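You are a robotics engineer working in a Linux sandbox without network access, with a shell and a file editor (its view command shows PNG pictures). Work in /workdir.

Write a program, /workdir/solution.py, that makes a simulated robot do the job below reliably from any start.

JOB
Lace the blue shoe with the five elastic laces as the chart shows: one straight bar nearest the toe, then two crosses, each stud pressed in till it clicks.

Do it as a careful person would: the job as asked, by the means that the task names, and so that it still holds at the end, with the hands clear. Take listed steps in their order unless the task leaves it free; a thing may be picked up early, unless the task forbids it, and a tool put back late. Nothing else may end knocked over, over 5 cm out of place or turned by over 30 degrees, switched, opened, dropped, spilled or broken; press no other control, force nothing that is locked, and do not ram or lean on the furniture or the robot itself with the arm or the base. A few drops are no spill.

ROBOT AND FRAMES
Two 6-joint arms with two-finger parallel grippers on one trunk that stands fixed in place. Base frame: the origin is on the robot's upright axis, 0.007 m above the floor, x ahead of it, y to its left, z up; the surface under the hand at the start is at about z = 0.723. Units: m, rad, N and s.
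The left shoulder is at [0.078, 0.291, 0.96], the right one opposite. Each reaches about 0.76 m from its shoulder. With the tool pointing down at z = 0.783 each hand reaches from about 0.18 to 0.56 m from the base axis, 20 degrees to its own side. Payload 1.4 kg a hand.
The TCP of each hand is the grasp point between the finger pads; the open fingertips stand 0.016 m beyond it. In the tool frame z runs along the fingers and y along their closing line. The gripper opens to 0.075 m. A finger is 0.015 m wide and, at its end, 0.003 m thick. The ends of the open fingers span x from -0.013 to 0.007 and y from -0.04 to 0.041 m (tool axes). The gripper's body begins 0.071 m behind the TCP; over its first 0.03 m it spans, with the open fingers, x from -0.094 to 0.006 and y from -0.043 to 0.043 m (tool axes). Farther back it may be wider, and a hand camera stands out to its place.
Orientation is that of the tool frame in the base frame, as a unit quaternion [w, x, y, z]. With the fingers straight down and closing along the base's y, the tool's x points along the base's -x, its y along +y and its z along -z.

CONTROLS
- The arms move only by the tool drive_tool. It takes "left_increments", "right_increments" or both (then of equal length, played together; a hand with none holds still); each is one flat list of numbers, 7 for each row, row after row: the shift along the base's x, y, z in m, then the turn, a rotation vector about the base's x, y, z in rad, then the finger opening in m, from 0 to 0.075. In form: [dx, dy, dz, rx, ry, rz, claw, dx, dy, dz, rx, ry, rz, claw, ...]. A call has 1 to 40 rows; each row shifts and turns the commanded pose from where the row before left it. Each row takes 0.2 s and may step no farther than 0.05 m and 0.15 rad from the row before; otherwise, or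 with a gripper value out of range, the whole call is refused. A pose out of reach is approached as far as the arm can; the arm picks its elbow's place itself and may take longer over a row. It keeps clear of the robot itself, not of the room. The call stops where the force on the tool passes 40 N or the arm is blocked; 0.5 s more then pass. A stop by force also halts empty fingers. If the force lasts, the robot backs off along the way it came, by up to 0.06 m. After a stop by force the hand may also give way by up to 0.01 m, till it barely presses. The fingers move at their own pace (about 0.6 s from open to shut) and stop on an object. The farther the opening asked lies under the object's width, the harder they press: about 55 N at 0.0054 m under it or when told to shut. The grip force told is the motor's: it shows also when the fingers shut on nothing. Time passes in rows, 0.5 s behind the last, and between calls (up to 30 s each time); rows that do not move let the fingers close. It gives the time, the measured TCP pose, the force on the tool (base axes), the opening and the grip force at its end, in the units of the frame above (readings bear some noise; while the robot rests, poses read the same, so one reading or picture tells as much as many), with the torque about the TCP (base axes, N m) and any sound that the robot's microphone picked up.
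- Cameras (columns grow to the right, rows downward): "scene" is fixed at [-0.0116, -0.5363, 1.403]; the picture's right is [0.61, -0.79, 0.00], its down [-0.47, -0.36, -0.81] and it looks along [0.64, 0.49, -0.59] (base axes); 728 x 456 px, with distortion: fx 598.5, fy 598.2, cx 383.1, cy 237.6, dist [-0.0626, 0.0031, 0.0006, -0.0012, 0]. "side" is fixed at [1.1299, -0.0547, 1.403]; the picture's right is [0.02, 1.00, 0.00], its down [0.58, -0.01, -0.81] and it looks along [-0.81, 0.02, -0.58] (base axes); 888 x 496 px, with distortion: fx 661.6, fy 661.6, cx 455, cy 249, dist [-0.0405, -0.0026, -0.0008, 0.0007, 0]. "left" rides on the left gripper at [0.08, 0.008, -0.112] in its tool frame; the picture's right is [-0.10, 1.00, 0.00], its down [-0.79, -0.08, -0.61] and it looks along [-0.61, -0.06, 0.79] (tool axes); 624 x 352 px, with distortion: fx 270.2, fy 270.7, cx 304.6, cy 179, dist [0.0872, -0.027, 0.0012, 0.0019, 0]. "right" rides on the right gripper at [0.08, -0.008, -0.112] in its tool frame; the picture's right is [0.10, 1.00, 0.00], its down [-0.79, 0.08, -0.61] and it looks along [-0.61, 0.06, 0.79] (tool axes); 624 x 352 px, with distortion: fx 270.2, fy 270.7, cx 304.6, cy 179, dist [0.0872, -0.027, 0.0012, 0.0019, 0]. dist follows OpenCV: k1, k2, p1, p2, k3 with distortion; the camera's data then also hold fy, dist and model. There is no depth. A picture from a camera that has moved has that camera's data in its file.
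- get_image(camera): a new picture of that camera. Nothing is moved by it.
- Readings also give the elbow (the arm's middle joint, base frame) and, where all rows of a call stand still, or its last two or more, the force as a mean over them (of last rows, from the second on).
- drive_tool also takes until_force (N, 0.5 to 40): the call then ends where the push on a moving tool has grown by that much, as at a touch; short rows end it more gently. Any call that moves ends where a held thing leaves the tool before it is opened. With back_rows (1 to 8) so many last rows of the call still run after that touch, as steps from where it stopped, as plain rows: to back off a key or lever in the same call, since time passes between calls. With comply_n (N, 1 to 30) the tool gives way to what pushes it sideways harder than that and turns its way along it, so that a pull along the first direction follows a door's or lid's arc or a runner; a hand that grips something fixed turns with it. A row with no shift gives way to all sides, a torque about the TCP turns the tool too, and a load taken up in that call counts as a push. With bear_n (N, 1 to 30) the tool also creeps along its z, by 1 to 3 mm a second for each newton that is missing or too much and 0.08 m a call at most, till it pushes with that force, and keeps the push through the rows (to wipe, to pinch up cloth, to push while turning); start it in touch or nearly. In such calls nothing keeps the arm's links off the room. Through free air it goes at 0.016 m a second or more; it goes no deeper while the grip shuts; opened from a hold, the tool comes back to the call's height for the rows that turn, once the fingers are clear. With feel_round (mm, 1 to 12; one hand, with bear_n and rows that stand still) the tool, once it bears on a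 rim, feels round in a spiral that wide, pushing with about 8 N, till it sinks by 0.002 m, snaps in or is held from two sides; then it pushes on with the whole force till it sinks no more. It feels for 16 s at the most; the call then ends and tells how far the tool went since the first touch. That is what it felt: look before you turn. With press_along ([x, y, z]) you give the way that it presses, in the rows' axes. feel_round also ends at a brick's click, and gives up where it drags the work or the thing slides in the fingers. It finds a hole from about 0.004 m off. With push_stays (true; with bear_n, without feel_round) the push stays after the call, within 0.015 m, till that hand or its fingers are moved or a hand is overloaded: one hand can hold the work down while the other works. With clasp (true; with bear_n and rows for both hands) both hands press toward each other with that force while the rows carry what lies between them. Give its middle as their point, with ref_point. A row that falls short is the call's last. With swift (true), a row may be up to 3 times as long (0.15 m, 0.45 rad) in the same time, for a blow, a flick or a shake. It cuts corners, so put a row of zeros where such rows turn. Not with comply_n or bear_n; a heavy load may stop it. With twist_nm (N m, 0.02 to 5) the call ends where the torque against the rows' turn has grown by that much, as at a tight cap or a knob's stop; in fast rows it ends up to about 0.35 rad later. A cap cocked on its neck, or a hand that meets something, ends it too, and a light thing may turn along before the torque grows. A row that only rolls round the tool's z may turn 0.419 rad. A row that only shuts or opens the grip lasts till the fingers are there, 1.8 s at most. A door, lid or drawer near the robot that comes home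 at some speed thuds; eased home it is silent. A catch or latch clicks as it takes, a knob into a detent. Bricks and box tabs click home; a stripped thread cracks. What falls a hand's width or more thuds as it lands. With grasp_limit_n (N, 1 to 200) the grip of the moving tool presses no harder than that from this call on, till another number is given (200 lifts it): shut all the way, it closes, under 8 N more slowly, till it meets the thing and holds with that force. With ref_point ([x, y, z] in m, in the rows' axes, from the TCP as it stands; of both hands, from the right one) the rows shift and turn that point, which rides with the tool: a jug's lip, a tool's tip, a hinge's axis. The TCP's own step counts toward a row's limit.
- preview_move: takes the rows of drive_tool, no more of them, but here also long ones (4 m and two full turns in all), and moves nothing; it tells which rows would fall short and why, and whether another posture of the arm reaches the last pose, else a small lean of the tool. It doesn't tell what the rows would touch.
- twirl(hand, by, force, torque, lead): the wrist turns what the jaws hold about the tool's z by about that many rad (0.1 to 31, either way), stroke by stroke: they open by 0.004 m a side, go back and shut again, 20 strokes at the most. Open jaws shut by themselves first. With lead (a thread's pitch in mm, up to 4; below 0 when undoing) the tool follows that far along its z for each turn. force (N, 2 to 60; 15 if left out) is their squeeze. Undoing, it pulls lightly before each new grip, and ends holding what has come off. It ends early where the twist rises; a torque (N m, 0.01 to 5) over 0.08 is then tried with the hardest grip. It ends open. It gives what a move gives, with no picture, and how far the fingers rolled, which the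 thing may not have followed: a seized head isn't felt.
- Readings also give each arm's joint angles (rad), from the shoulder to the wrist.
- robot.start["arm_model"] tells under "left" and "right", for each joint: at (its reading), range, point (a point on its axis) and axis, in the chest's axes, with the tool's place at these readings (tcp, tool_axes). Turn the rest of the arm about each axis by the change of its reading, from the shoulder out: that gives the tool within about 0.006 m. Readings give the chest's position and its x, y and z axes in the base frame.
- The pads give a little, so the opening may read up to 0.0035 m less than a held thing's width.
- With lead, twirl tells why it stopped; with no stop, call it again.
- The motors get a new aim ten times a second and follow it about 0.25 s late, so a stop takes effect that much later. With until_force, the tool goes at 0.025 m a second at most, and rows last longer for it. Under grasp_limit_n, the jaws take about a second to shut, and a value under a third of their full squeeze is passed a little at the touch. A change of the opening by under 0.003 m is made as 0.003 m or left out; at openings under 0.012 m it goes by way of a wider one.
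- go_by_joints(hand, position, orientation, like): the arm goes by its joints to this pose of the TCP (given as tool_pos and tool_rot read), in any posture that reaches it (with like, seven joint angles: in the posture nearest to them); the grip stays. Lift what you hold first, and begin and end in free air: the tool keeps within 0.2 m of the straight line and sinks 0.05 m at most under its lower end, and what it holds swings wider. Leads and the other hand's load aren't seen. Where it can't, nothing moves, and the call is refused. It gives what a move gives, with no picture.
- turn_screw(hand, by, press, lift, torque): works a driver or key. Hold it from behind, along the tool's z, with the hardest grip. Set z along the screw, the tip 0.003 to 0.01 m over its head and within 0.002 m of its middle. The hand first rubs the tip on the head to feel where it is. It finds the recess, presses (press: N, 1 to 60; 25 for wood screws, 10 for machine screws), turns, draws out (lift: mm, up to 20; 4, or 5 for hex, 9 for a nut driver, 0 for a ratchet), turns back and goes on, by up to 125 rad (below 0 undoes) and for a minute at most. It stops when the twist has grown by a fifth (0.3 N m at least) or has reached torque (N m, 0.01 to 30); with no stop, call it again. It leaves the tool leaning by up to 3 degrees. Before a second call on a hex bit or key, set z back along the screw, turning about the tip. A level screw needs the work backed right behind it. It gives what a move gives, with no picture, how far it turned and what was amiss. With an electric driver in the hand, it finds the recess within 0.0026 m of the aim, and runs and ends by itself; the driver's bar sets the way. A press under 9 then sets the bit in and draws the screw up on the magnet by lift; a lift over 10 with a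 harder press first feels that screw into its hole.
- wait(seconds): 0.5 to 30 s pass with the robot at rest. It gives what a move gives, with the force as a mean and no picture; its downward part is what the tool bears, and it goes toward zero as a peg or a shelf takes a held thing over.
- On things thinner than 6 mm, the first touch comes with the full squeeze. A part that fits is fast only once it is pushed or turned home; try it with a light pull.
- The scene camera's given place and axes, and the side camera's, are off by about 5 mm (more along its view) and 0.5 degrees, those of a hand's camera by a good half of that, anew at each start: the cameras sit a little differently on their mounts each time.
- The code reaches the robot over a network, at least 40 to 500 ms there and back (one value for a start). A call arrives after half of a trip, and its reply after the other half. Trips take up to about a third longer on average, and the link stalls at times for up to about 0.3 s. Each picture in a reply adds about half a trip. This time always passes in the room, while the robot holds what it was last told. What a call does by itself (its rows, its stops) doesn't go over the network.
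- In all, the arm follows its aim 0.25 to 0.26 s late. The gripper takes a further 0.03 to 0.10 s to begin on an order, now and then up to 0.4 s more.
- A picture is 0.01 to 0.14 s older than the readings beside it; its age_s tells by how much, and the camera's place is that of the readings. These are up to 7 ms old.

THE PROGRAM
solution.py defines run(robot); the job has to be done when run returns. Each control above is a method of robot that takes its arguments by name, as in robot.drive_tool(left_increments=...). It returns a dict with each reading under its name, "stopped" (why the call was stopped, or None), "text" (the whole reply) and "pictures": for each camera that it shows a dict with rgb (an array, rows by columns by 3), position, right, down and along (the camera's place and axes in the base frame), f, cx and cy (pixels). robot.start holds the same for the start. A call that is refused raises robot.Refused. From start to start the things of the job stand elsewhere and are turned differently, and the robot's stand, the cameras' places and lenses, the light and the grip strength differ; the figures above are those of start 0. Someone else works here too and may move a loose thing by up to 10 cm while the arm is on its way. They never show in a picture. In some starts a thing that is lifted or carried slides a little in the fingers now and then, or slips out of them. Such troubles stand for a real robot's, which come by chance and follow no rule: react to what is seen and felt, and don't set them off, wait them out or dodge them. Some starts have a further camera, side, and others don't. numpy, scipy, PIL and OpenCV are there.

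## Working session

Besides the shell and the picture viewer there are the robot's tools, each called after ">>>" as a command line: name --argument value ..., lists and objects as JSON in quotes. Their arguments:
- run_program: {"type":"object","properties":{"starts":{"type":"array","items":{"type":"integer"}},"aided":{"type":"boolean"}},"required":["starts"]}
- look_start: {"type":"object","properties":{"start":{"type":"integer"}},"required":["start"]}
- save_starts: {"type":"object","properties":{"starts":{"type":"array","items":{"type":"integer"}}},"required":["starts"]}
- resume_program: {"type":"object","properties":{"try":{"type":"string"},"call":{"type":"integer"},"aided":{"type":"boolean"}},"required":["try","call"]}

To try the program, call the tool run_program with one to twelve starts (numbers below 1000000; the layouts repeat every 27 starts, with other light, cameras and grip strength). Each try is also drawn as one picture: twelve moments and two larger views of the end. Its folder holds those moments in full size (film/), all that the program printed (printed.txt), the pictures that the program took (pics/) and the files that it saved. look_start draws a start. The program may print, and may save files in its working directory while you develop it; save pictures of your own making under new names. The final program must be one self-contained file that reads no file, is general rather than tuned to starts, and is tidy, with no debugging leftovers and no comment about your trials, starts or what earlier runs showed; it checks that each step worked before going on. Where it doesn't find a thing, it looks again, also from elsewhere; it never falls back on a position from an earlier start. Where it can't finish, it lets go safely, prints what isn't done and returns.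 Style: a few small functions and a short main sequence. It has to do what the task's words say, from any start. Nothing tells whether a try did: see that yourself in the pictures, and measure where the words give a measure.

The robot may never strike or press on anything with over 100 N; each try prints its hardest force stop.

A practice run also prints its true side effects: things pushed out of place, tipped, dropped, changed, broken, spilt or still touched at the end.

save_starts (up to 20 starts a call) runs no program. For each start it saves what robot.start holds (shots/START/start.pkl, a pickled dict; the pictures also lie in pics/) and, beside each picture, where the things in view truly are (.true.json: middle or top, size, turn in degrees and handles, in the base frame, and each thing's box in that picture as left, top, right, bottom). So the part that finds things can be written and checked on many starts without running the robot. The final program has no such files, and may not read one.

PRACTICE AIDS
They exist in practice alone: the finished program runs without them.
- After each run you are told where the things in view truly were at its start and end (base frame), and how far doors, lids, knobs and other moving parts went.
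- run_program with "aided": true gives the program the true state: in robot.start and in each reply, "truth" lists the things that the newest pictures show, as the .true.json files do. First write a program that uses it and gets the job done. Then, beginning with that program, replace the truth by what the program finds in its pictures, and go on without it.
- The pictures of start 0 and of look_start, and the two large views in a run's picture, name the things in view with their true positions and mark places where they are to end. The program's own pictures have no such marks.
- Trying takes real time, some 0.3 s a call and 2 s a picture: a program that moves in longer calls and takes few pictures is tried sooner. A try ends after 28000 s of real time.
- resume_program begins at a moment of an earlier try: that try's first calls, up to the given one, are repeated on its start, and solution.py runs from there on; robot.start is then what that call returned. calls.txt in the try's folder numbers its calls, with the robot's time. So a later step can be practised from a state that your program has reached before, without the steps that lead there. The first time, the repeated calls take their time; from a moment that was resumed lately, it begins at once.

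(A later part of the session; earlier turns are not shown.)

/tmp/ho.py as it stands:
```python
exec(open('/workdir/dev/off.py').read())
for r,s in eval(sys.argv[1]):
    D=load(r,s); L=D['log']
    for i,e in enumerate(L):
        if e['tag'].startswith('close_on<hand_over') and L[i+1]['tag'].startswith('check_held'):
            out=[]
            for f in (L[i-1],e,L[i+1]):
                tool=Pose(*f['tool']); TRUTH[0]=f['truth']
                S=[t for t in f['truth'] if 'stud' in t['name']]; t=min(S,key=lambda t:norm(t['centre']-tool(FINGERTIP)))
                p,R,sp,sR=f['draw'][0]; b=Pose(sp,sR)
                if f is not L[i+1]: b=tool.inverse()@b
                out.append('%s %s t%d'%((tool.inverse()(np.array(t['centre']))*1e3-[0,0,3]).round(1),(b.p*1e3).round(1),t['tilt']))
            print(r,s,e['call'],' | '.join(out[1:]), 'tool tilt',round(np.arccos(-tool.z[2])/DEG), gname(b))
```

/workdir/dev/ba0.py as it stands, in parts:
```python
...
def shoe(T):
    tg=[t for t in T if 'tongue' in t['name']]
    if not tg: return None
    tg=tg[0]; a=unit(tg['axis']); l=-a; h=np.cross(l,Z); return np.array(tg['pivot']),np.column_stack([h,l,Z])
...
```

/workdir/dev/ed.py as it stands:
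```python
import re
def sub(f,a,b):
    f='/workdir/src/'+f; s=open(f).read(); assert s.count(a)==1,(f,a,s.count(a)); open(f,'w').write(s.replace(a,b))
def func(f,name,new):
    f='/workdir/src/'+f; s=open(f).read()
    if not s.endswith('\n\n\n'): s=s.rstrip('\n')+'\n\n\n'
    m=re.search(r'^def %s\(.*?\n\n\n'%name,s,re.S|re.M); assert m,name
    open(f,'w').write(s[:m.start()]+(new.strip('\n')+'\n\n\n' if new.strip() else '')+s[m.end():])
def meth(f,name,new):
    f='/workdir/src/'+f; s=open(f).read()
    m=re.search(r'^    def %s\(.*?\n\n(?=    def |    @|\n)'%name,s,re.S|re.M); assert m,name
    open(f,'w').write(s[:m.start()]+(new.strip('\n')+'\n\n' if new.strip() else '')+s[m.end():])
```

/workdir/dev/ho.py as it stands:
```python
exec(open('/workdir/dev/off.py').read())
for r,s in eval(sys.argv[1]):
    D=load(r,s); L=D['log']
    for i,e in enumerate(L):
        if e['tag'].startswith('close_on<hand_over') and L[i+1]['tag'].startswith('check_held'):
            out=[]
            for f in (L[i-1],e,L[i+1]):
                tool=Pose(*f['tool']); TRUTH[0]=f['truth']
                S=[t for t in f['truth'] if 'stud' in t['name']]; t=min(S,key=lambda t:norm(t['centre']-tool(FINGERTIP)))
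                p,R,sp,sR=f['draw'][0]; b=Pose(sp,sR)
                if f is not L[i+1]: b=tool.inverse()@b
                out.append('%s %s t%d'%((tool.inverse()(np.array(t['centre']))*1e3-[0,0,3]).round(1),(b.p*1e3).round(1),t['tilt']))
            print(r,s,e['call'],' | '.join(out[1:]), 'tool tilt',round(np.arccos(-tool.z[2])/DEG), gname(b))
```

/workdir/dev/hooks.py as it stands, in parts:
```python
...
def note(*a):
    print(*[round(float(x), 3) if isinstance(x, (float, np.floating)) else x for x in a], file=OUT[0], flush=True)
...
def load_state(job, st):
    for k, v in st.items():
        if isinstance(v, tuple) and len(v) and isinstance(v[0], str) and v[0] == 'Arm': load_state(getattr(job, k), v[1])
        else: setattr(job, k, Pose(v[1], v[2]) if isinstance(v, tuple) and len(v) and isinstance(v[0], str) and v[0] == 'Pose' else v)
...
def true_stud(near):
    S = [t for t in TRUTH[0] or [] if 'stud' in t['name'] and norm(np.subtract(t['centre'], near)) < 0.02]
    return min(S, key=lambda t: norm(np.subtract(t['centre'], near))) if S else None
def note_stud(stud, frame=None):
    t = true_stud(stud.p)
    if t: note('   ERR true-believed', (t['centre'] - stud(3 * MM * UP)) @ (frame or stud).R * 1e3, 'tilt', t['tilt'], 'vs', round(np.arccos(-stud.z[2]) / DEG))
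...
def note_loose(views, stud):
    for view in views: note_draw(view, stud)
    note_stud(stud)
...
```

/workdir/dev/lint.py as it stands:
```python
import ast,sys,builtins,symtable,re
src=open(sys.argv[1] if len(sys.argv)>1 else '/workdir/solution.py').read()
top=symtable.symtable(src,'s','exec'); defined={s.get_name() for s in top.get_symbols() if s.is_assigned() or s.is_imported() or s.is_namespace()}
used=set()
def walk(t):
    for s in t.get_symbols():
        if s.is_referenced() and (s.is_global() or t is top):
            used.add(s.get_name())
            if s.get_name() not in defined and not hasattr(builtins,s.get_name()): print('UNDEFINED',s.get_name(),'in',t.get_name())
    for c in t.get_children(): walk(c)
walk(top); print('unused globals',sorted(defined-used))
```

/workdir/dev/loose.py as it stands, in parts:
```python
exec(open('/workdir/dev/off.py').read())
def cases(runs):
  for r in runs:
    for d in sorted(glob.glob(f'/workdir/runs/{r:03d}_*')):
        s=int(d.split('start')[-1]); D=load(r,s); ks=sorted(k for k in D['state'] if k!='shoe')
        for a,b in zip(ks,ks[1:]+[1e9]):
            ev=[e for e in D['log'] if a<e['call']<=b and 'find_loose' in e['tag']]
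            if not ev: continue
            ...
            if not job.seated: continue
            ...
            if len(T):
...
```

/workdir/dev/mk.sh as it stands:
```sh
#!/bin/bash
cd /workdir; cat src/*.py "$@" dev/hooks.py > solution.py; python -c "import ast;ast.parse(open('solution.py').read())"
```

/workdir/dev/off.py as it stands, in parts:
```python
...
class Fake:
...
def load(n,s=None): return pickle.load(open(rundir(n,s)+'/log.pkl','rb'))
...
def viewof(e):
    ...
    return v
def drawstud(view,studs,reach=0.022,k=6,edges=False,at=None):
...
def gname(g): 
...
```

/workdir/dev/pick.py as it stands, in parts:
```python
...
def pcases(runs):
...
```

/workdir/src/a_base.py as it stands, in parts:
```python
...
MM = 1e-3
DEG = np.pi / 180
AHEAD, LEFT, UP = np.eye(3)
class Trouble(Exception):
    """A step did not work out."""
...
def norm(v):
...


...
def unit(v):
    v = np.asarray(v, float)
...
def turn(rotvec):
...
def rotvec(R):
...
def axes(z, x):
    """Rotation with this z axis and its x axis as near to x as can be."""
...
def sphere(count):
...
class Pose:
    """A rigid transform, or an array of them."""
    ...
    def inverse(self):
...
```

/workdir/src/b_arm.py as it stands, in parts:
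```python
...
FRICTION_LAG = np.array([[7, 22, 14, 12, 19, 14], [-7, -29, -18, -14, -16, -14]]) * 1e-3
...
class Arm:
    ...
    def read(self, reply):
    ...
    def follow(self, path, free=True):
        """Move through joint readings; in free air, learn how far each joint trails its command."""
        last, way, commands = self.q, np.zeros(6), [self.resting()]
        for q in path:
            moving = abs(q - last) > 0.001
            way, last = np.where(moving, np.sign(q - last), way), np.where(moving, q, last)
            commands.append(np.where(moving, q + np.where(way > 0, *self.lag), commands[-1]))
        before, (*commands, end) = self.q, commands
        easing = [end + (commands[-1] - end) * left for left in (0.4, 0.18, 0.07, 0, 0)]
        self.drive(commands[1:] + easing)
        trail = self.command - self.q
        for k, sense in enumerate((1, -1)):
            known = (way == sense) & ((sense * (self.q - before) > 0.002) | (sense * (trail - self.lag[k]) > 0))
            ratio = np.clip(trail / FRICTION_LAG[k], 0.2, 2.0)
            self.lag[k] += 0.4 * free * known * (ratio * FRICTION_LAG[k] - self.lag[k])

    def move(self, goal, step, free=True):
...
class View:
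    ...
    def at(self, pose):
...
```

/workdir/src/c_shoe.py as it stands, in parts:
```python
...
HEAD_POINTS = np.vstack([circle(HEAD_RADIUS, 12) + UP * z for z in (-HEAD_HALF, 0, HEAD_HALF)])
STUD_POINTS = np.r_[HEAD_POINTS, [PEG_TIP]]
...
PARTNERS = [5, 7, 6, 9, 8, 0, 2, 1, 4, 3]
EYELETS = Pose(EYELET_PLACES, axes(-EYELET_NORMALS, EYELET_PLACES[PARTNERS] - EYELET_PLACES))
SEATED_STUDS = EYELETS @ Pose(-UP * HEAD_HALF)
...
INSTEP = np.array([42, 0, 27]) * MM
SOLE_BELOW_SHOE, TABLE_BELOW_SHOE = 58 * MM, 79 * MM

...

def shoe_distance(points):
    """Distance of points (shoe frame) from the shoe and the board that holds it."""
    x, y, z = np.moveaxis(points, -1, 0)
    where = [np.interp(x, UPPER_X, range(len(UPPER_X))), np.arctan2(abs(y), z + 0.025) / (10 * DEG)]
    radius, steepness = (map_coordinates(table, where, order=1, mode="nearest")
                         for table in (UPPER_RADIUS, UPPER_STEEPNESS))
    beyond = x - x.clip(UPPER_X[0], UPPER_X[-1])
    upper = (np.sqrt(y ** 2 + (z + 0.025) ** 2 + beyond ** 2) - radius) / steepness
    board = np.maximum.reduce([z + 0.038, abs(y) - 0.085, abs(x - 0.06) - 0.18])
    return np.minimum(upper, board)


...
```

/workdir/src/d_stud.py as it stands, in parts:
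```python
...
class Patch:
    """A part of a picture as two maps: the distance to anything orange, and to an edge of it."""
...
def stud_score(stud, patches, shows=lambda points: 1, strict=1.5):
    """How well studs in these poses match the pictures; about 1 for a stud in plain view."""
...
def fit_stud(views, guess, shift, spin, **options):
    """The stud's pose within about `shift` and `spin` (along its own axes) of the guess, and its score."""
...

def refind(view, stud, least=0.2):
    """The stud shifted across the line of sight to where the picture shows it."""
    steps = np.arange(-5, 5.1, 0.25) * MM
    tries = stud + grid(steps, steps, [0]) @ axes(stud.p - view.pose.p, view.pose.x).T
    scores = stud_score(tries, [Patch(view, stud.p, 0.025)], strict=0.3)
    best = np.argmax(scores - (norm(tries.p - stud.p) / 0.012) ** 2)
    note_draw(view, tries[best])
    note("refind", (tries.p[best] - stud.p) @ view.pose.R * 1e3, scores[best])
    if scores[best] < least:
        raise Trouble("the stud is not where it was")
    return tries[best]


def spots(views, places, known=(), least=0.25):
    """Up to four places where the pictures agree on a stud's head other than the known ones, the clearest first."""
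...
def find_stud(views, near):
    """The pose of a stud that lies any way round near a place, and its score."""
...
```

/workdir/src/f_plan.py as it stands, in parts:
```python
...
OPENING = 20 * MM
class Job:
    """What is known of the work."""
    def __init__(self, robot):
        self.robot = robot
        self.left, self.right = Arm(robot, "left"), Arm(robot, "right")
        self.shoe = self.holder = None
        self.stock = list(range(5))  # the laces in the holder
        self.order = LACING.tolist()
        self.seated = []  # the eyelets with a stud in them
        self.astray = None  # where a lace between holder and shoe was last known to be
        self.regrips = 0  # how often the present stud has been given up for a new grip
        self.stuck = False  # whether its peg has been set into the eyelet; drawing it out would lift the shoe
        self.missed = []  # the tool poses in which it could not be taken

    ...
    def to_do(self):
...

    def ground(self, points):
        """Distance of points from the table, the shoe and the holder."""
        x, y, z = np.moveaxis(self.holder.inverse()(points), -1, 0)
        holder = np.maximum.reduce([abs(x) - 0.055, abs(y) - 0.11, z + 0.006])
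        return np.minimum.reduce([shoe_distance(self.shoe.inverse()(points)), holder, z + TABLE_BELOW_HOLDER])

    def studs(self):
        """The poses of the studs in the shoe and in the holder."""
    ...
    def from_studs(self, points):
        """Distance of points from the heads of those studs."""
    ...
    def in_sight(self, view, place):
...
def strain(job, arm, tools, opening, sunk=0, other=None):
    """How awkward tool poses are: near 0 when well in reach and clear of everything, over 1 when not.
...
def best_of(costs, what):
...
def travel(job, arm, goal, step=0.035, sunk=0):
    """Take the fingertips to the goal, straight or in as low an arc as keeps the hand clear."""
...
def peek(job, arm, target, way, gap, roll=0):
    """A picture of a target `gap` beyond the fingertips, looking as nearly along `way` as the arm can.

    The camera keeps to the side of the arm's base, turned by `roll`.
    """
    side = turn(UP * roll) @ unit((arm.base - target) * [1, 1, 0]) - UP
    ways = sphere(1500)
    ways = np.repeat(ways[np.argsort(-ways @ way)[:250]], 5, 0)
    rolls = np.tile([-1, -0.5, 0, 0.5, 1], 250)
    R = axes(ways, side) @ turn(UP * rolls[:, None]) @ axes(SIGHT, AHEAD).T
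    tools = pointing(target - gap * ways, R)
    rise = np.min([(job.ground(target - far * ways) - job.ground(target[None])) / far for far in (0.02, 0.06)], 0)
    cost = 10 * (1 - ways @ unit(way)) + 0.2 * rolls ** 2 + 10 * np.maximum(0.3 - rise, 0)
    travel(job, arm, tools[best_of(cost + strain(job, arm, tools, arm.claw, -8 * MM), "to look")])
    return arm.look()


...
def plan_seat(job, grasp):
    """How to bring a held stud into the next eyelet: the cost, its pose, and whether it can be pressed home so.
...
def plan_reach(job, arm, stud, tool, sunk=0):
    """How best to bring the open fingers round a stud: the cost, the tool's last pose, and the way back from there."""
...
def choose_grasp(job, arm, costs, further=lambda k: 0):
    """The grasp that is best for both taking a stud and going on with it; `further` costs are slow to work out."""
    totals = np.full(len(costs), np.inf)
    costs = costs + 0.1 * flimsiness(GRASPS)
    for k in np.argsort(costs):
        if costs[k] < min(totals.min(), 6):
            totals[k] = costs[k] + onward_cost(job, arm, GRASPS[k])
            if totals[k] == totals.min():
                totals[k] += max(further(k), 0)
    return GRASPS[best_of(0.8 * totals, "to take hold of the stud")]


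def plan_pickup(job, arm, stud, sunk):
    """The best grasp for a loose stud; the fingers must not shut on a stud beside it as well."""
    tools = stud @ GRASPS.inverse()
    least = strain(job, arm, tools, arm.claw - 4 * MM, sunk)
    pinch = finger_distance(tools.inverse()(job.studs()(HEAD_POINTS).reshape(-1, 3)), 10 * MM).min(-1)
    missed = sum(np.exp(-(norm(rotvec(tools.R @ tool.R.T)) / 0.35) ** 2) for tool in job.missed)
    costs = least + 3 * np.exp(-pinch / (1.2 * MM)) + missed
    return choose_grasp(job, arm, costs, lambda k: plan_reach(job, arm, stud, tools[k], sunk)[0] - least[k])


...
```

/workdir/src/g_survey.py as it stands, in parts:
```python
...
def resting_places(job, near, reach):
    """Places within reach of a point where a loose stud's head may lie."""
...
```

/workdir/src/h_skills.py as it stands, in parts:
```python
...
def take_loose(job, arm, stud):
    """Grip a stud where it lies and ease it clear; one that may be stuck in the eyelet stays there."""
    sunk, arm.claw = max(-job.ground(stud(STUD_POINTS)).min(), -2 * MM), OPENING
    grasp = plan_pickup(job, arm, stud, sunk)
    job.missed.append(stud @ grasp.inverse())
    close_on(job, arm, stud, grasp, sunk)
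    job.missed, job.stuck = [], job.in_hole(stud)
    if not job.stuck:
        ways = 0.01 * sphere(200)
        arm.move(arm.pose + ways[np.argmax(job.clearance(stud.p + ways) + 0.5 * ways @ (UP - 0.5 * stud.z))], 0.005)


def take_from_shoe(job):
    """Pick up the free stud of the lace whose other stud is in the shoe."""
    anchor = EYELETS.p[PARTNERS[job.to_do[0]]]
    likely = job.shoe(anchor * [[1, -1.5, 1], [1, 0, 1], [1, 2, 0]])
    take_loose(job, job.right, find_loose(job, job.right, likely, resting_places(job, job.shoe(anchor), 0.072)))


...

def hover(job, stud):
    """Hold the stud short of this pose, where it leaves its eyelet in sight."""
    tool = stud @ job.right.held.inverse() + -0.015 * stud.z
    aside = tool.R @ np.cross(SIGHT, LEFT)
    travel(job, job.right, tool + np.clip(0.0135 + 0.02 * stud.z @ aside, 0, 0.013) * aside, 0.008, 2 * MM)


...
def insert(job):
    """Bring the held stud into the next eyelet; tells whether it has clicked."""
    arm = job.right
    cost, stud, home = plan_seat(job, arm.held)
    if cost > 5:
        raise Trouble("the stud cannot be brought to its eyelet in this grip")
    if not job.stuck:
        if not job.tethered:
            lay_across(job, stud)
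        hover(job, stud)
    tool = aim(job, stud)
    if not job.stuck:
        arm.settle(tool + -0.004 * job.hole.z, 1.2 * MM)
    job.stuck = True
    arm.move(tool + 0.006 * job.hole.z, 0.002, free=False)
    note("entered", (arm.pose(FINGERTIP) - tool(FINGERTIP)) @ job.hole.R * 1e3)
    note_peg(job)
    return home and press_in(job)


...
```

```bash
cd /workdir && for s in 34 35; do grep -B32 -m1 "!!!!" runs/042_start$s/out.txt | grep -E "settle|refind|^grasp|^  \[|ERR" | cut -c1-120 | tail -22; echo; done; python dev/ho.py "[(42,34),(42,35),(42,37),(42,38),(42,40)]" | cut -c1-150
```

```text
  [248] r t=577.6 lag [  9  28 -16 -18 -15 -10] F [-4.1, -4.8, 5.0] w 0.025 0.1  
  [249] r t=578.8 lag [ 10  29 -16 -18 -15  -9] F [-2.8, -4.1, 4.6] w 0.025 0.0  
  [251] r t=581.8 lag [ 6 13 -8 -9 -8 14] F [-3.3, -2.2, 2.1] w 0.025 0.0  
grasp [ 1.52  1.93 14.7 ] [0.03 0.1  1.  ] [-0.26 -0.96  0.1 ] reach 0.132 -0.068 [ 0.64  0.   -0.77]
  [253] r t=585.8 lag [-11  32 -25  23 -10 -16] F [-6.3, -5.2, 4.6] w 0.025 0.2  
  [254] r t=588.0 lag [  9 -27 -21  20  17  -7] F [-1.6, -2.4, -2.7] w 0.025 0.0  
settle [-0.44  3.49 -0.92] [ 1.23  5.61  1.91 -3.69 -1.31 -5.44]
  [255] r t=589.5 lag [ -9 -30 -19  15  18  14] F [-2.2, -1.2, -1.2] w 0.025 0.1  
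settle [ 1.39  3.83 -1.3 ] [-1.11  6.48 -1.42  2.54 -1.51 -0.78]
  [256] r t=591.1 lag [  8 -31   9 -16  18   7] F [5.3, 4.1, -5.3] w 0.025 0.1  
settle [-0.22  5.09 -1.73] [ 0.96  4.43  6.54 -1.58 -1.42 -0.81]
  [257] r t=592.6 lag [  6 -34 -18  14  19   7] F [-1.7, -1.6, -3.3] w 0.025 0.0  
settle [ 0.89  3.65 -0.85] [-0.23  6.15 -1.89  2.56 -1.39 -0.79]
  [258] r t=594.2 lag [  6 -35  13 -22  19   7] F [6.4, 6.3, -5.6] w 0.025 0.1  
settle [ 1.58  3.32 -1.36] [-1.59  4.49 -0.24  4.35 -1.38 -0.82]
  [259] r t=595.7 lag [  8 -36   5 -22  18   7] F [4.8, 3.2, -5.9] w 0.025 0.1  
settle [ 0.29  3.71 -0.76] [ 1.03  4.16  1.27  2.38  0.62 -0.82]
  [260] r t=597.3 lag [-12 -40 -17 -21   9   7] F [0.5, 0.1, -4.4] w 0.025 0.0  
settle [ 0.07  3.72 -0.4 ] [ 1.62  6.31 -1.43  0.42  0.75 -0.82]
  [261] r t=598.9 lag [-11 -42  14 -10  11   7] F [5.5, 6.0, -5.9] w 0.025 0.1  
settle [ 0.62  3.58 -0.98] [-0.06  6.07 -0.7   0.3  -1.35 -0.84]
!!!! TROUBLE something is in the way of the right hand settle<close_on<hand_over<advance<lace

settle [-0.57  0.68 -0.94] [-2.71  1.69 -3.71 -2.88 -5.9   0.11]
refind [-1.   -0.5  -0.07] 1.098
  [73] r t=194.1 lag [ 11  28 -17  21  24 -12] F [-9.4, -8.9, 5.0] w 0.025 0.1  
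settle [ 0.18  0.93 -0.04] [-0.92  0.44 -4.06 -0.25 -5.45 -1.43]
refind [ 0.25  0.   -0.  ] 1.065
  [75] r t=195.9 lag [  8  25 -10  21  17 -13] F [-9.0, -7.9, 5.4] w 0.025 0.0  
settle [0.51 1.   1.58] [ 2.4   3.5  -9.42 -0.22  3.31 -0.56]
  [76] r t=197.6 lag [-10 -31  20   9 -13  -7] F [6.1, 6.4, -4.9] w 0.025 0.0  
settle [ 1.48 -2.31 -0.07] [ 1.59  5.35 -4.35  1.61 -3.85 -0.5 ]
  [77] r t=199.2 lag [ -8 -34  12 -18  22  -7] F [5.0, 5.2, -4.3] w 0.025 0.1  
settle [ 0.41 -5.56 -2.26] [-0.8   5.91  4.94  1.8  -2.37 -0.54]
  [78] r t=200.8 lag [ -5 -34 -14 -19  21  -5] F [-1.6, -2.3, -2.6] w 0.025 0.1  
settle [ 0.08 -2.12 -0.53] [-0.01  3.46 -1.16  1.76 -0.35 -2.54]
  [79] r t=202.4 lag [ -5 -37  11 -19  12  17] F [6.4, 5.2, -5.8] w 0.025 0.0  
settle [ 1.09 -5.22 -1.68] [ 0.46  5.26  4.61  1.56 -2.3  -2.88]
  [80] r t=204.1 lag [ -5 -37 -15 -19  16  15] F [1.4, 1.2, -4.0] w 0.025 0.1  
settle [ 0.15 -2.16 -0.06] [ 1.34  3.51 -0.1   0.72  4.67  0.08]
  [81] r t=205.7 lag [ -8 -39  -6 -10 -10   8] F [6.1, 5.1, -6.3] w 0.025 0.1  
settle [ 0.38 -2.25 -1.17] [-1.02  3.84 -1.03  1.03 -5.41  0.02]
  [82] r t=207.3 lag [ 10 -41  13 -20  19   8] F [3.5, 1.8, -4.7] w 0.025 0.2  
settle [ 0.17 -3.   -0.95] [-0.07  3.93  0.91  1.88 -0.26  0.04]
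!!!! TROUBLE something is in the way of the right hand settle<close_on<hand_over<advance<lace

42 34 81 [-9.1  0.6 17.3] [-2.1  0.6 18.6] t96 | [-7.3 -0.4 16. ] [ 1.5 -0.  15. ] t104 tool tilt 102 phi -90 th 0
42 34 169 [-8.  -1.1 17.4] [-1.5  0.1 17.9] t96 | [-5.5 -2.4 15.5] [ 2.1 -0.  15.3] t104 tool tilt 101 phi -90 th 0
42 34 285 [-10.9   0.4  16. ] [-3.6 -0.7 16.1] t95 | [-7.   0.7 16.5] [ 1.2 -0.  15.7] t103 tool tilt 102 phi -105 th -1
42 34 406 [-11.   -0.5  14.8] [-4.1 -0.9 16.9] t96 | [-5.9  0.9 15. ] [ 1.9 -0.  15.8] t105 tool tilt 102 phi -105 th 3
42 34 517 [-9.7  0.5 18.1] [-2.1  1.  17.7] t96 | [-6.4 -1.5 19.4] [ 3.1 -0.  16.7] t97 tool tilt 101 phi -90 th 0
42 35 74 [ 2.3  2.3 18.8] [ 2.5 -0.7 19.4] t96 | [ 3.4  2.7 15.6] [ 2.8  0.  17.4] t10 tool tilt 32 phi -180 th -35
42 35 100 [ 2.4  1.8 18.3] [ 3.2 -1.  18.7] t99 | [ 1.4  3.5 16.1] [ 3.3 -0.  14.7] t104 tool tilt 103 phi 105 th 4
42 35 185 [ 4.3  3.1 19.2] [ 4.2  0.7 19.6] t96 | [-2.   3.3 20.8] [ 2.4  0.  15.6] t102 tool tilt 102 phi 90 th 0
42 35 273 [ 3.7  1.9 18.5] [ 5.2 -0.2 18.5] t96 | [ 1.2  3.4 17.5] [ 3.  -0.  14.9] t103 tool tilt 102 phi 105 th -2
42 35 360 [ 2.2  1.9 17.5] [ 3.8 -0.9 17.5] t96 | [-0.5  3.8 16.2] [ 1.3  0.  14.5] t101 tool tilt 102 phi 105 th -2
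42 35 454 [ 1.7  1.  18.1] [ 2.2 -2.2 18.4] t96 | [-0.1  3.8 21.7] [ 1.7  0.  15.9] t102 tool tilt 102 phi 90 th 0
42 37 79 [ 4.2  9.  17.2] [ 5.8  1.4 16.9] t96 | [-0.9  8.2 16.7] [ 2.   0.  15.6] t106 tool tilt 102 phi 90 th 0
42 37 173 [ 2.4  8.5 19. ] [ 4.2  0.8 18.6] t96 | [ 1.2  8.7 17.8] [ 2.6  0.  15.8] t104 tool tilt 102 phi 90 th 0
42 37 270 [ 2.   8.4 17.5] [ 5.3  1.7 16.6] t96 | [-1.6  8.5 16.6] [ 2.2  0.  15.7] t103 tool tilt 102 phi 105 th -1
42 37 434 [ 2.1  8.5 17. ] [ 5.   0.6 17.9] t96 | [-1.6  8.9 16.4] [ 1.5  0.  15.5] t102 tool tilt 101 phi 105 th 4
42 37 536 [ 2.6  7.3 17.5] [ 4.1  0.3 17.5] t96 | [-0.9  9.2 17.1] [ 1.4  0.  15.4] t104 tool tilt 103 phi 90 th 0
42 38 76 [14.1  6.5 18.7] [ 5.3 -1.8 19.5] t96 | [10.8  7.8 16.1] [ 2.4 -0.  15.5] t103 tool tilt 102 phi 90 th 0
42 38 156 [13.9  6.8 18.2] [ 4.4 -0.6 17.8] t96 | [11.1  8.2 17.7] [ 1.7 -0.  15.1] t102 tool tilt 101 phi 90 th 0
42 38 241 [11.4  8.6 18.5] [ 5.5 -1.6 18.4] t96 | [ 8.5 10.  18.9] [ 2.8 -0.  14.8] t100 tool tilt 101 phi 105 th -2
42 38 368 [13.9  6.9 19.7] [ 5.2 -0.3 19.1] t96 | [10.2  7.9 20.3] [ 2.3  0.  16.7] t98 tool tilt 101 phi 90 th 0
42 38 467 [14.2  6.5 18.4] [ 4.1 -1.5 17.7] t95 | [10.6  7.6 16.5] [ 2.5  0.  15.6] t101 tool tilt 101 phi 90 th 0
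42 40 78 [-3.7 -1.2 17.5] [-3.8 -0.4 17.2] t96 | [ 1.4 -3.2 16.9] [ 3.4  0.  15.1] t102 tool tilt 99 phi -105 th 3
42 40 171 [-4.8 -2.7 17.4] [-3.2 -1.  17.1] t96 | [ 0.3 -2.7 16. ] [ 1.1  0.  15.6] t101 tool tilt 99 phi -105 th 4
42 40 265 [-3.  -1.6 16.6] [-2.4  1.  16.6] t96 | [ 0.9 -1.8 15.4] [ 1.3  0.  14.1] t100 tool tilt 101 phi -105 th -2
42 40 380 [ 3.7  1.  18.6] [ 3.7 -1.7 19.2] t95 | [ 2.3  3.3 17.3] [ 2.  -0.  15.3] t107 tool tilt 104 phi 90 th 0
42 40 537 [-2.5  0.4 18.2] [-1.5  2.2 17.6] t95 | [ 0.2 -3.  16.1] [ 1.7 -0.  15.8] t101 tool tilt 98 phi -105 th 3
```

```bash
cd /workdir && cat > dev/se.py <<'E'
# se.py runs: settle stats
import sys,glob,re,numpy as np,collections
R=collections.defaultdict(list)
for r in sys.argv[1:]:
  for d in sorted(glob.glob(f'/workdir/runs/{int(r):03d}_*')):
    seq=[]; ctx=''; side=''
    for l in open(d+'/out.txt'):
        for k in('holder','meeting','loose','aim'):
            if l.startswith(k): ctx=k
        if l.startswith('settle'): seq.append(np.linalg.norm([float(x) for x in re.findall(r'-?\d+\.?\d*(?:e[-+]\d+)?',l)[:3]]))
        elif not l.startswith('  [') and seq:
            R[ctx,l.split()[0]].append((len(seq),seq[-1])); seq=[]
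for k,v in sorted(R.items()):
    v=np.array(v); print(k,len(v),'iters',np.bincount(v[:,0].astype(int))[1:],'res',np.percentile(v[:,1],[50,90,100]).round(1))
E
python dev/se.py 42
```

```text
('aim', 'entered') 70 iters [ 9 23 17 13  5  3] res [1.  1.5 1.8]
('holder', 'held') 30 iters [ 6 11  3  2  4  2  1  1] res [1.  1.5 1.9]
('holder', 'refind') 60 iters [52  5  1  2] res [1.1 1.9 2.9]
('loose', '!!!!') 6 iters [0 0 0 0 1 0 0 5] res [4.1 6.9 7.1]
('loose', 'held') 45 iters [12  9 11  2  4  4  2  1] res [0.9 1.6 2.4]
('loose', 'refind') 100 iters [83  9  5  0  1  0  1  1] res [1.4 2.5 2.9]
('meeting', '!!!!') 2 iters [0 0 0 0 0 0 0 2] res [3.5 3.7 3.8]
('meeting', 'held') 30 iters [4 5 4 7 3 3 2 2] res [0.9 1.5 2.1]
('meeting', 'refind') 62 iters [41  7  5  3  4  1  0  1] res [1.5 2.7 2.8]
```

```bash
cd /workdir && cat > /tmp/e1.py <<'E'
exec(open('/workdir/dev/ed.py').read())
sub('b_arm.py','''            known = (way == sense) & ((sense * (self.q - before) > 0.002) | (sense * (trail - self.lag[k]) > 0))
            ratio = np.clip(trail / FRICTION_LAG[k], 0.2, 2.0)
            self.lag[k] += 0.4 * free * known * (ratio * FRICTION_LAG[k] - self.lag[k])
''','''            trust = np.where(sense * (self.q - before) > 0.002, 0.4, 0.8 * (sense * (trail - self.lag[k]) > 0))
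            ratio = np.clip(trail / FRICTION_LAG[k], 0.2, 2.0)
            self.lag[k] += free * trust * (way == sense) * (ratio * FRICTION_LAG[k] - self.lag[k])
''')
sub('f_plan.py',"rotvec(tools.R @ tool.R.T)) / 0.35) ** 2) for tool in job.missed)","rotvec(tools.R @ R.T)) / 0.35) ** 2) for R in job.missed)")
sub('f_plan.py',"the tool poses in which it could not be taken","how the hand was turned where it failed to take it")
sub('h_skills.py',"job.missed.append(stud @ grasp.inverse())","job.missed.append(stud.R @ grasp.R.T)")
sub('h_skills.py',"max(-job.ground(stud(STUD_POINTS)).min(), -2 * MM), OPENING","np.clip(-job.ground(stud(STUD_POINTS)).min(), -2 * MM, 3 * MM), OPENING")
sub('c_shoe.py','''def shoe_distance(points):
    """Distance of points (shoe frame) from the shoe and the board that holds it."""''','''def shoe_distance(points, throat):
    """Distance of points (shoe frame) from the shoe, with a throat this wide, and from the board that holds it."""''')
sub('c_shoe.py','''    return np.minimum(upper, board)''','''    over_tongue = np.maximum(0.88 * (z - 0.53 * x), z - 0.039)
    in_throat = np.minimum.reduce([throat / 2 - abs(y), over_tongue, x - 0.004, 0.15 - x])
    return np.minimum(np.maximum(upper, in_throat), board)''')
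sub('c_shoe.py','''SOLE_BELOW_SHOE, TABLE''','''THROAT = 22 * MM
SOLE_BELOW_SHOE, TABLE''')
sub('f_plan.py',"def ground(self, points):","def ground(self, points, throat=THROAT):")
sub('f_plan.py',"shoe_distance(self.shoe.inverse()(points))","shoe_distance(self.shoe.inverse()(points), throat)")
sub('f_plan.py','''    rise = np.min([(job.ground(target - far * ways) - job.ground(target[None])) / far for far in (0.02, 0.06)], 0)
''','''    level = job.ground(target[None], -1)
    rise = np.min([(job.ground(target - far * ways, -1) - level) / far for far in (0.02, 0.06)], 0)
''')
func('g_survey.py','find_loose','''
def open_views(job, arm, place):
    """Three pictures of a place, from different sides on which it shows apart from the seated studs."""
    ways, views = sphere(300), []
    apart = job.from_studs(place + np.arange(-0.04, 0.02, 0.003)[:, None, None] * ways).min(0)
    merit = (np.minimum(apart / (7 * MM), 1) + 2 * np.minimum(job.ground(place - 0.03 * ways) / 0.02, 1)
             + ways @ unit(place - arm.base - 0.3 * UP))
    for _ in range(3):
        way = ways[merit.argmax()]
        views.append(peek(job, arm, place, way, 0.025))
        merit[ways @ way > 0.8] = -np.inf
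    return views


def find_loose(job, arm, targets, places):
    """The pose of a stud that lies at one of these places, from views of all its sides, aimed at each target in turn."""
    arm.claw = 0.075
    for target, tilt in zip(targets, (1, 0.7, 1.3)):
        views = [peek(job, arm, target, job.shoe.R @ [ahead, aside, -tilt], 0.035)
                 for ahead, aside in [(0.4, 0), (0.6, 1.3), (2, 0), (0.6, -1.3)]]
        for place in spots(views, places, job.studs()(HEAD_POINTS)):
            clear = [view for view in views if job.in_sight(view, place)]
            stud, score = find_stud(clear if len(clear) > 1 else views, place)
            if 0.5 < score < 0.85 and job.from_studs(stud.p) > 4.5 * MM:
                note("doubtful", score, len(clear))
                note_stud(stud)
                clear += open_views(job, arm, stud.p)
                stud, score = find_stud(clear, stud.p)
            note("loose", job.shoe.inverse()(stud.p) * 1e3, stud.z @ job.shoe.R, stud.x @ job.shoe.R, score)
            if score > 0.62 and job.from_studs(stud.p) > 4.5 * MM:
                note_loose(clear, stud)
                return stud
    raise Trouble("the loose stud cannot be made out")
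''')
E
python /tmp/e1.py && dev/mk.sh && python dev/lint.py; cat > /tmp/t.py <<'E'
exec(open('/workdir/dev/loose.py').read())
OUT[0]=open('/dev/null','w')
# effect of per-view alignment on doubtful cases
want={'42:37:565','42:37:460','42:38:489','42:34:547','42:40:409','42:34:105','42:40:101','42:35:483'}
ims=[]
for name,job,views,true in cases([42][:0]): pass
for s in (34,35,37,38,40):
    D=load(42,s); ks=sorted(k for k in D['state'] if k!='shoe')
    for a,b in zip(ks,ks[1:]+[1e9]):
        if f'42:{s}:{a}' not in want: continue
        ev=[e for e in D['log'] if a<e['call']<=b and 'find_loose' in e['tag'] and 'draw' in e]
        job=Job(Fake(0)); load_state(job,D['state'][a]); dr=ev[-1]['draw'][-1]; stud=Pose(dr[2],dr[3]); views=[viewof(e) for e in ev]
        clear=[v for v in views if job.in_sight(v,stud.p)]; clear=clear if len(clear)>1 else views
        TRUTH[0]=sum([e['truth'] for e in ev],[]); t=true_stud(stud.p)
        s0,c0=find_stud(clear,stud.p); al=[];sh=[]
        for v in clear:
            d=s0.p-refind(v,s0,-9).p; al.append(v.at(v.pose+d)); sh.append(norm(d)*1e3)
        s1,c1=find_stud(al,s0.p)
        print(s,a,len(clear),'true tilt',t['tilt'],'fit',round(np.arccos(-s0.z[2])/DEG),'%.2f'%c0,'aligned',round(np.arccos(-s1.z[2])/DEG),'%.2f'%c1,np.round(sh,1))
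        if len(ims)<4 and a>400: ims.append(np.hstack([cv2.resize(drawstud(v,[stud]),(270,270)) for v in views[-4:]]))
cv2.imwrite('v/a.jpg',np.vstack(ims))
E
python /tmp/t.py
```

```text
UNDEFINED SAVED in note_resume
unused globals ['contextlib', 'time']
34 105 4 true tilt 40 fit 43 0.78 aligned 42 1.03 [1.2 0.4 0.  0.9]
34 547 4 true tilt 63 fit 66 0.75 aligned 66 0.78 [0.  0.  0.  0.5]
35 483 4 true tilt 96 fit 96 0.84 aligned 95 0.88 [0.4 0.2 0.  0. ]
37 460 4 true tilt 53 fit 47 0.67 aligned 51 0.87 [1.8 0.6 0.  0.7]
37 565 4 true tilt 15 fit 4 0.66 aligned 10 0.91 [0.6 0.8 0.5 0.8]
38 489 3 true tilt 43 fit 43 0.80 aligned 44 0.86 [0.8 0.5 0.2]
40 101 4 true tilt 40 fit 42 0.80 aligned 42 1.01 [1.5 0.2 0.  0.8]
40 409 4 true tilt 101 fit 98 0.89 aligned 99 0.94 [0.4 0.3 0.5 0.3]
```

View /workdir/v/a.jpg

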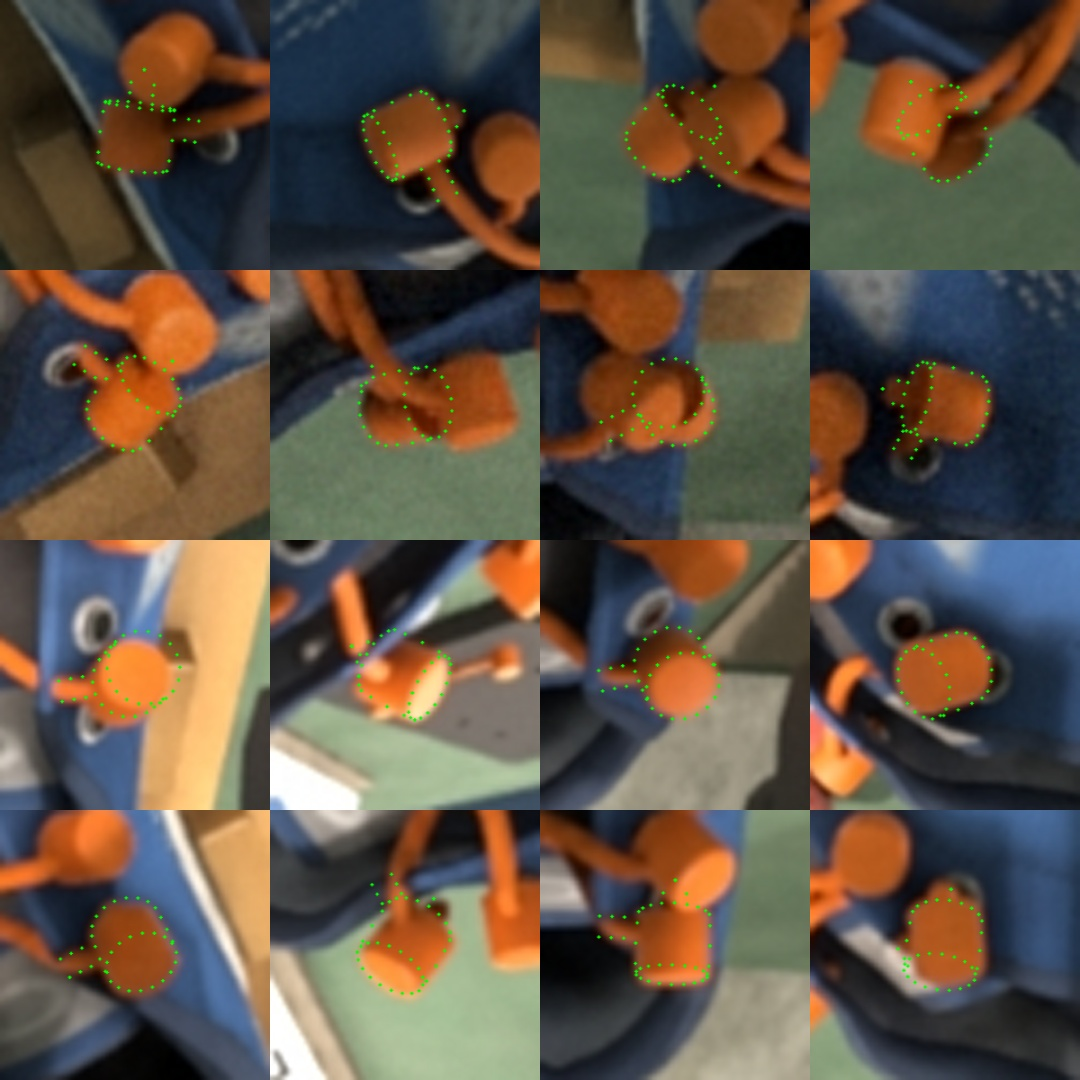

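```bash
cd /workdir && cat > /tmp/e1.py <<'E'
exec(open('/workdir/dev/ed.py').read())
sub('d_stud.py','''def refind(view, stud, least=0.2):''','''def refind(view, stud, least=0.2, reach=5 * MM):''')
sub('d_stud.py',"steps = np.arange(-5, 5.1, 0.25) * MM","steps = np.linspace(-reach, reach, 41)")
func('d_stud.py','find_stud','''
def fit_any_way(views, near):
    """The pose of a stud that lies any way round near a place, and its score."""
    patches = [Patch(view, near, 0.025) for view in views]
    tips = np.repeat(sphere(300), 8, 0)
    tries = Pose(near, axes(tips, np.random.default_rng(0).normal(size=tips.shape)))
    scores, found = stud_score(tries, patches), []
    for _ in range(8):
        guess = tries[scores.argmax()]
        scores[tips @ guess.z > 0.75] = -np.inf
        found.append(fit_stud(views, guess, 1.5 * MM, [0.35, 0.35, 1.5]))
    note("find_stud", [(s.z.round(1).tolist(), round(float(c), 2)) for s, c in sorted(found, key=lambda f: -f[1])[:5]])
    return max(found, key=lambda pair: pair[1] - 0.04 * pair[0].z @ UP)


def find_stud(views, near):
    """The same, done a second time with each camera shifted a little so that the pictures agree."""
    stud, _ = fit_any_way(views, near)
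    return fit_any_way([view.at(view.pose + (stud.p - refind(view, stud, -np.inf, 1.8 * MM).p)) for view in views], stud.p)
''')
E
python /tmp/e1.py; sed -i 's/s=int(d.split(.start.)\[-1\]); D=load(r,s);/s=int(d.split("start")[-1])\n        if (r,s)==(42,33): continue\n        D=load(r,s);/' dev/loose.py dev/pick.py; cat > /tmp/t.py <<'E'
exec(open('/workdir/dev/loose.py').read())
OUT[0]=open('/dev/null','w')
for n,(name,job,views,true) in enumerate(cases(eval(sys.argv[1]))):
    if true is None or len(job.seated)<4 or not job.tethered: continue
    views=views[:4]; anchor = EYELETS.p[PARTNERS[job.to_do[0]]]; out=[]
    for place in spots(views, resting_places(job, job.shoe(anchor), 0.072), job.studs()(HEAD_POINTS))[:2]:
        clear=[v for v in views if job.in_sight(v,place)]; k=len(clear); clear=clear if len(clear)>1 else views
        s,c=find_stud(clear,place)
        out.append('%s %.2f n%d d%.1f'%('T' if norm(s(3*MM*UP)-true)<0.004 else 'F',c,k,job.from_studs(s.p)*1e3))
    print(name,' | '.join(out),flush=True)
E
(timeout 560 python /tmp/t.py "[42]" > /tmp/o1.txt & timeout 560 python /tmp/t.py "[34]" > /tmp/o2.txt; wait); cat /tmp/o1.txt /tmp/o2.txt | wc -l; cat /tmp/o1.txt /tmp/o2.txt | grep -oE "T [0-9.]+ n. d[-0-9.]+" | sort | head -12 | tr '\n' ';'; echo; cat /tmp/o1.txt /tmp/o2.txt | grep -oE "F [0-9.]+ n. d[-0-9.]+" | awk '{d=substr($4,2)+0; if (d>3.5) print}' | sort -r | head -12| tr '\n' ';'
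```

```text
59
T 0.62 n4 d19.6;T 0.80 n4 d11.9;T 0.81 n4 d8.5;T 0.85 n4 d10.5;T 0.88 n4 d12.5;T 0.89 n4 d10.5;T 0.89 n4 d11.3;T 0.89 n4 d15.0;T 0.90 n4 d12.5;T 0.90 n4 d7.7;T 0.91 n4 d10.6;T 0.91 n4 d11.5;
F 1.02 n3 d9.2;F 1.01 n3 d9.1;F 1.01 n3 d9.0;F 1.01 n3 d8.7;F 0.96 n3 d9.0;F 0.86 n2 d4.2;F 0.77 n4 d10.9;F 0.75 n3 d6.0;F 0.69 n4 d5.0;F 0.68 n4 d9.4;F 0.67 n4 d4.4;F 0.63 n4 d3.8;
```

```bash
cd /workdir && cat /tmp/o1.txt /tmp/o2.txt | grep -E "F (1\.|0\.[789]|0\.6[5-9])[0-9]* n. d([4-9]|[1-9][0-9])\.|T 0\.6"
```

```text
42:35:297 T 1.00 n4 d8.6 | F 0.86 n2 d4.2
42:37:460 T 0.62 n4 d19.6 | F 0.47 n4 d3.7
34:31:520 T 0.99 n4 d15.6 | F 0.67 n4 d4.4
34:31:598 T 0.90 n4 d7.7 | F 0.75 n3 d6.0
34:33:314 T 0.89 n4 d11.3 | F 0.69 n4 d5.0
34:33:515 T 0.94 n4 d11.0 | F 0.77 n4 d10.9
34:33:541 T 0.96 n4 d10.7 | F 0.68 n4 d9.4
34:34:577 F 1.02 n3 d9.2 | F 0.32 n4 d9.0
34:34:611 F 1.01 n3 d9.1 | F 0.30 n4 d11.1
34:34:631 F 1.01 n3 d9.0 | F 0.34 n4 d11.6
34:34:651 F 0.96 n3 d9.0 | F 0.28 n4 d10.0
34:34:671 F 1.01 n3 d8.7 | F 0.27 n4 d8.1
```

```bash
cd /workdir && sed -i 's/if 0.5 < score < 0.85 and/if 0.5 < score < 0.87 and/; s/if score > 0.62 and/if score > 0.7 and/' src/g_survey.py && cat > /tmp/t.py <<'E'
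__name__='x'
exec(open('/workdir/dev/pick.py').read())
C={n:j for n,j,s in pcases([41,42]) if n in('41:33:546','42:34:547','42:40:409','42:38:270')}
rng=np.random.default_rng(1)
for name,job in C.items():
  arm=job.right; arm.claw=OPENING; anchor=SEATED_STUDS.p[PARTNERS[job.to_do[0]]]
  for k in range(7):
    while 1:
        x=rng.uniform(0.012,0.09); p=np.array([x,rng.uniform(-0.004,0.004),min(0.53*x,0.039)+0.007])
        if 0.035<norm(p-anchor)<0.06: break
    cx=unit(anchor-p+rng.normal(0,0.01,3)); z=unit(np.cross(cx,UP))*rng.choice([-1,1])+UP*rng.uniform(-0.5,0.5)
    stud=job.shoe@Pose(p,axes(z,cx))
    sunk = np.clip(-job.ground(stud(STUD_POINTS)).min(), -2 * MM,3*MM); t=time.time()
    try: g=plan_pickup(job,arm,stud,sunk)
    except Trouble as e: print(name,(p*1e3).round(),unit(z).round(1),e); continue
    tool=stud@g.inverse(); c,end,way=plan_reach(job,arm,stud,tool,sunk)
    sc,_,home=plan_seat(job,g)
    print(name,(p*1e3).round(),unit(z).round(1),gname(g),'reach %.2f'%c,'seat %.2f'%sc,home,'tool',(tool.z@job.shoe.R).round(1),'%.1fs'%(time.time()-t))
E
python /tmp/t.py
```

```text
41:33:546 [23.  4. 19.] [0.5 0.9 0. ] phi -90 th 55 reach 0.34 seat 2.13 False tool [ 0.6  0.4 -0.7] 2.2s
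41:33:546 [14.  2. 14.] [ 0.6  0.8 -0.2] phi -105 th 35 reach 1.79 seat 1.34 True tool [ 0.5  0.5 -0.7] 2.6s
41:33:546 [32.  2. 24.] [-0.5 -0.8  0.2] phi -75 th -150 reach 0.57 seat 45.72 False tool [ 0.7  0.5 -0.6] 0.8s
41:33:546 [25.  4. 20.] [-0.2 -0.9  0.3] phi -105 th -130 reach 0.45 seat 38194.10 False tool [ 0.5  0.4 -0.8] 0.7s
41:33:546 [15.  0. 15.] [-0.7 -0.7  0.1] phi -75 th -150 reach 1.28 seat 27.32 False tool [ 0.7  0.4 -0.5] 0.6s
41:33:546 [32.  3. 24.] [-0.7 -0.6 -0.3] there is no room to take hold of the stud
41:33:546 [18.  3. 17.] [-0.5 -0.8 -0.4] phi 105 th 55 reach 2.56 seat 2.78 False tool [-0.1 -0.1 -1. ] 0.5s
42:34:547 [29.  1. 22.] [-0.2  1.  -0. ] phi -90 th 65 reach 0.53 seat 3.00 False tool [ 0.4  0.5 -0.8] 1.4s
42:34:547 [82. -1. 46.] [-0.7 -0.6  0.3] there is no room to take hold of the stud
42:34:547 [81.  1. 46.] [0.7 0.6 0.3] there is no room to take hold of the stud
42:34:547 [17.  3. 16.] [-0.5  0.8 -0.3] there is no room to take hold of the stud
42:34:547 [32. -1. 24.] [1.  0.1 0.2] phi 150 th 40 reach 2.04 seat 1.30 False tool [ 0.9 -0.2 -0.4] 1.6s
42:34:547 [90. -2. 46.] [0.4 0.9 0.2] there is no room to take hold of the stud
42:34:547 [22. -1. 19.] [ 0.8 -0.6  0.1] phi 75 th 30 reach 1.61 seat 1.31 False tool [ 0.9 -0.4 -0.3] 1.3s
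42:38:270 [57.  4. 37.] [-0.5  0.8  0.4] phi -60 th -150 reach 0.29 seat inf True tool [ 0.6 -0.4 -0.7] 0.9s
42:38:270 [66.  0. 42.] [-0.5  0.8 -0.3] phi -90 th -80 reach 4.30 seat 1.91 False tool [ 0.1 -0.1 -1. ] 0.9s
42:38:270 [51.  2. 34.] [-0.6  0.7  0.4] phi -45 th -150 reach 0.35 seat inf True tool [ 0.7 -0.3 -0.7] 1.1s
42:38:270 [69. -2. 44.] [ 0.1 -1.  -0.1] phi -90 th 30 reach 0.25 seat 0.57 True tool [ 0.3 -0.8 -0.5] 3.8s
42:38:270 [66.  0. 42.] [-0.3  0.8  0.4] phi -60 th -130 reach 0.14 seat 10.32 False tool [ 0.6 -0.1 -0.8] 1.5s
42:38:270 [71. -1. 45.] [ 0.4 -0.9  0. ] phi -105 th 35 reach 0.91 seat 0.76 True tool [ 0.6 -0.6 -0.5] 1.0s
42:38:270 [70. -0. 44.] [-0.4  0.8  0.4] phi -75 th -150 reach 0.11 seat inf True tool [ 0.5 -0.4 -0.7] 1.5s
42:40:409 [32.  3. 24.] [-0.5  0.9 -0.1] phi 75 th -110 reach 1.76 seat 1.97 False tool [ 0.5 -0.3 -0.8] 0.7s
42:40:409 [47. -1. 32.] [-1.  -0.1 -0.1] phi 75 th -110 reach 3.55 seat 2.42 False tool [ 0.5 -0.3 -0.8] 1.3s
42:40:409 [24.  4. 20.] [ 0.5 -0.9  0.2] there is no room to take hold of the stud
42:40:409 [34. -3. 25.] [ 0.6 -0.8 -0. ] phi 60 th 25 reach 0.99 seat 0.78 True tool [ 0.8 -0.5 -0.4] 1.5s
42:40:409 [40. -3. 28.] [ 0.8 -0.5 -0.2] phi 90 th 15 reach 1.28 seat 0.36 True tool [ 0.8 -0.4 -0.4] 2.0s
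42:40:409 [42. -4. 29.] [-0.8  0.5  0.4] phi 135 th -170 reach 1.70 seat inf True tool [ 0.8 -0.3 -0.4] 1.0s
42:40:409 [37. -4. 26.] [-0.7  0.5  0.4] phi 150 th -170 reach 0.66 seat inf True tool [ 0.8 -0.4 -0.5] 0.9s
```

```bash
cd /workdir && cat > /tmp/e1.py <<'E'
exec(open('/workdir/dev/ed.py').read())
sub('c_shoe.py','''    in_throat = np.minimum.reduce([throat / 2 - abs(y), over_tongue, x - 0.004, 0.15 - x])
''','''    flare = np.interp(x, [0.066, 0.09], [1, 2])
    in_throat = np.minimum.reduce([flare * throat / 2 - abs(y), over_tongue, x - 0.004, 0.15 - x])
''')
sub('f_plan.py',"if costs[k] < min(totals.min(), 6):","if costs[k] < min(totals.min(), 11):")
sub('f_plan.py',"best_of(0.8 * totals,","best_of(0.4 * totals,")
sub('h_skills.py','''def hover(job, stud):''','''def lay_anew(job):
    """Bring a stud that is badly held to just beyond its eyelet, as nearly upright as the hand allows."""
    arm, turns = job.right, np.vstack([angle * sphere(150) for angle in np.arange(0.4, 3, 0.4)])
    studs = Pose(MM * np.array([-8, 0, -10]), turn(turns))
    tools = job.hole @ studs @ arm.held.inverse()
    costs = strain(job, arm, tools, 15 * MM) + 0.5 * (2 - studs.z @ UP - studs.x @ AHEAD)
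    travel(job, arm, tools[best_of(costs, "to lay the stud down")], 0.008)


def hover(job, stud):''')
sub('h_skills.py','''    if cost > 5:
        raise Trouble("the stud cannot be brought to its eyelet in this grip")
''','''    if cost > 5:
        if job.tethered and not job.stuck:
            lay_anew(job)
        raise Trouble("the stud cannot be brought to its eyelet in this grip")
''')
E
python /tmp/e1.py && dev/mk.sh && python dev/lint.py; python /tmp/t.py | grep -E "room|reach [3-9]"
```

```text
UNDEFINED SAVED in note_resume
unused globals ['contextlib', 'time']
41:33:546 [32.  3. 24.] [-0.7 -0.6 -0.3] phi -60 th -110 reach 5.06 seat 3.03 False tool [ 0.5  0.4 -0.8] 0.3s
42:40:409 [47. -1. 32.] [-1.  -0.1 -0.1] phi 75 th -110 reach 3.55 seat 2.42 False tool [ 0.5 -0.3 -0.8] 1.4s
42:40:409 [24.  4. 20.] [ 0.5 -0.9  0.2] phi 75 th 60 reach 3.86 seat 2.59 False tool [ 0.8 -0.3 -0.6] 0.5s
```

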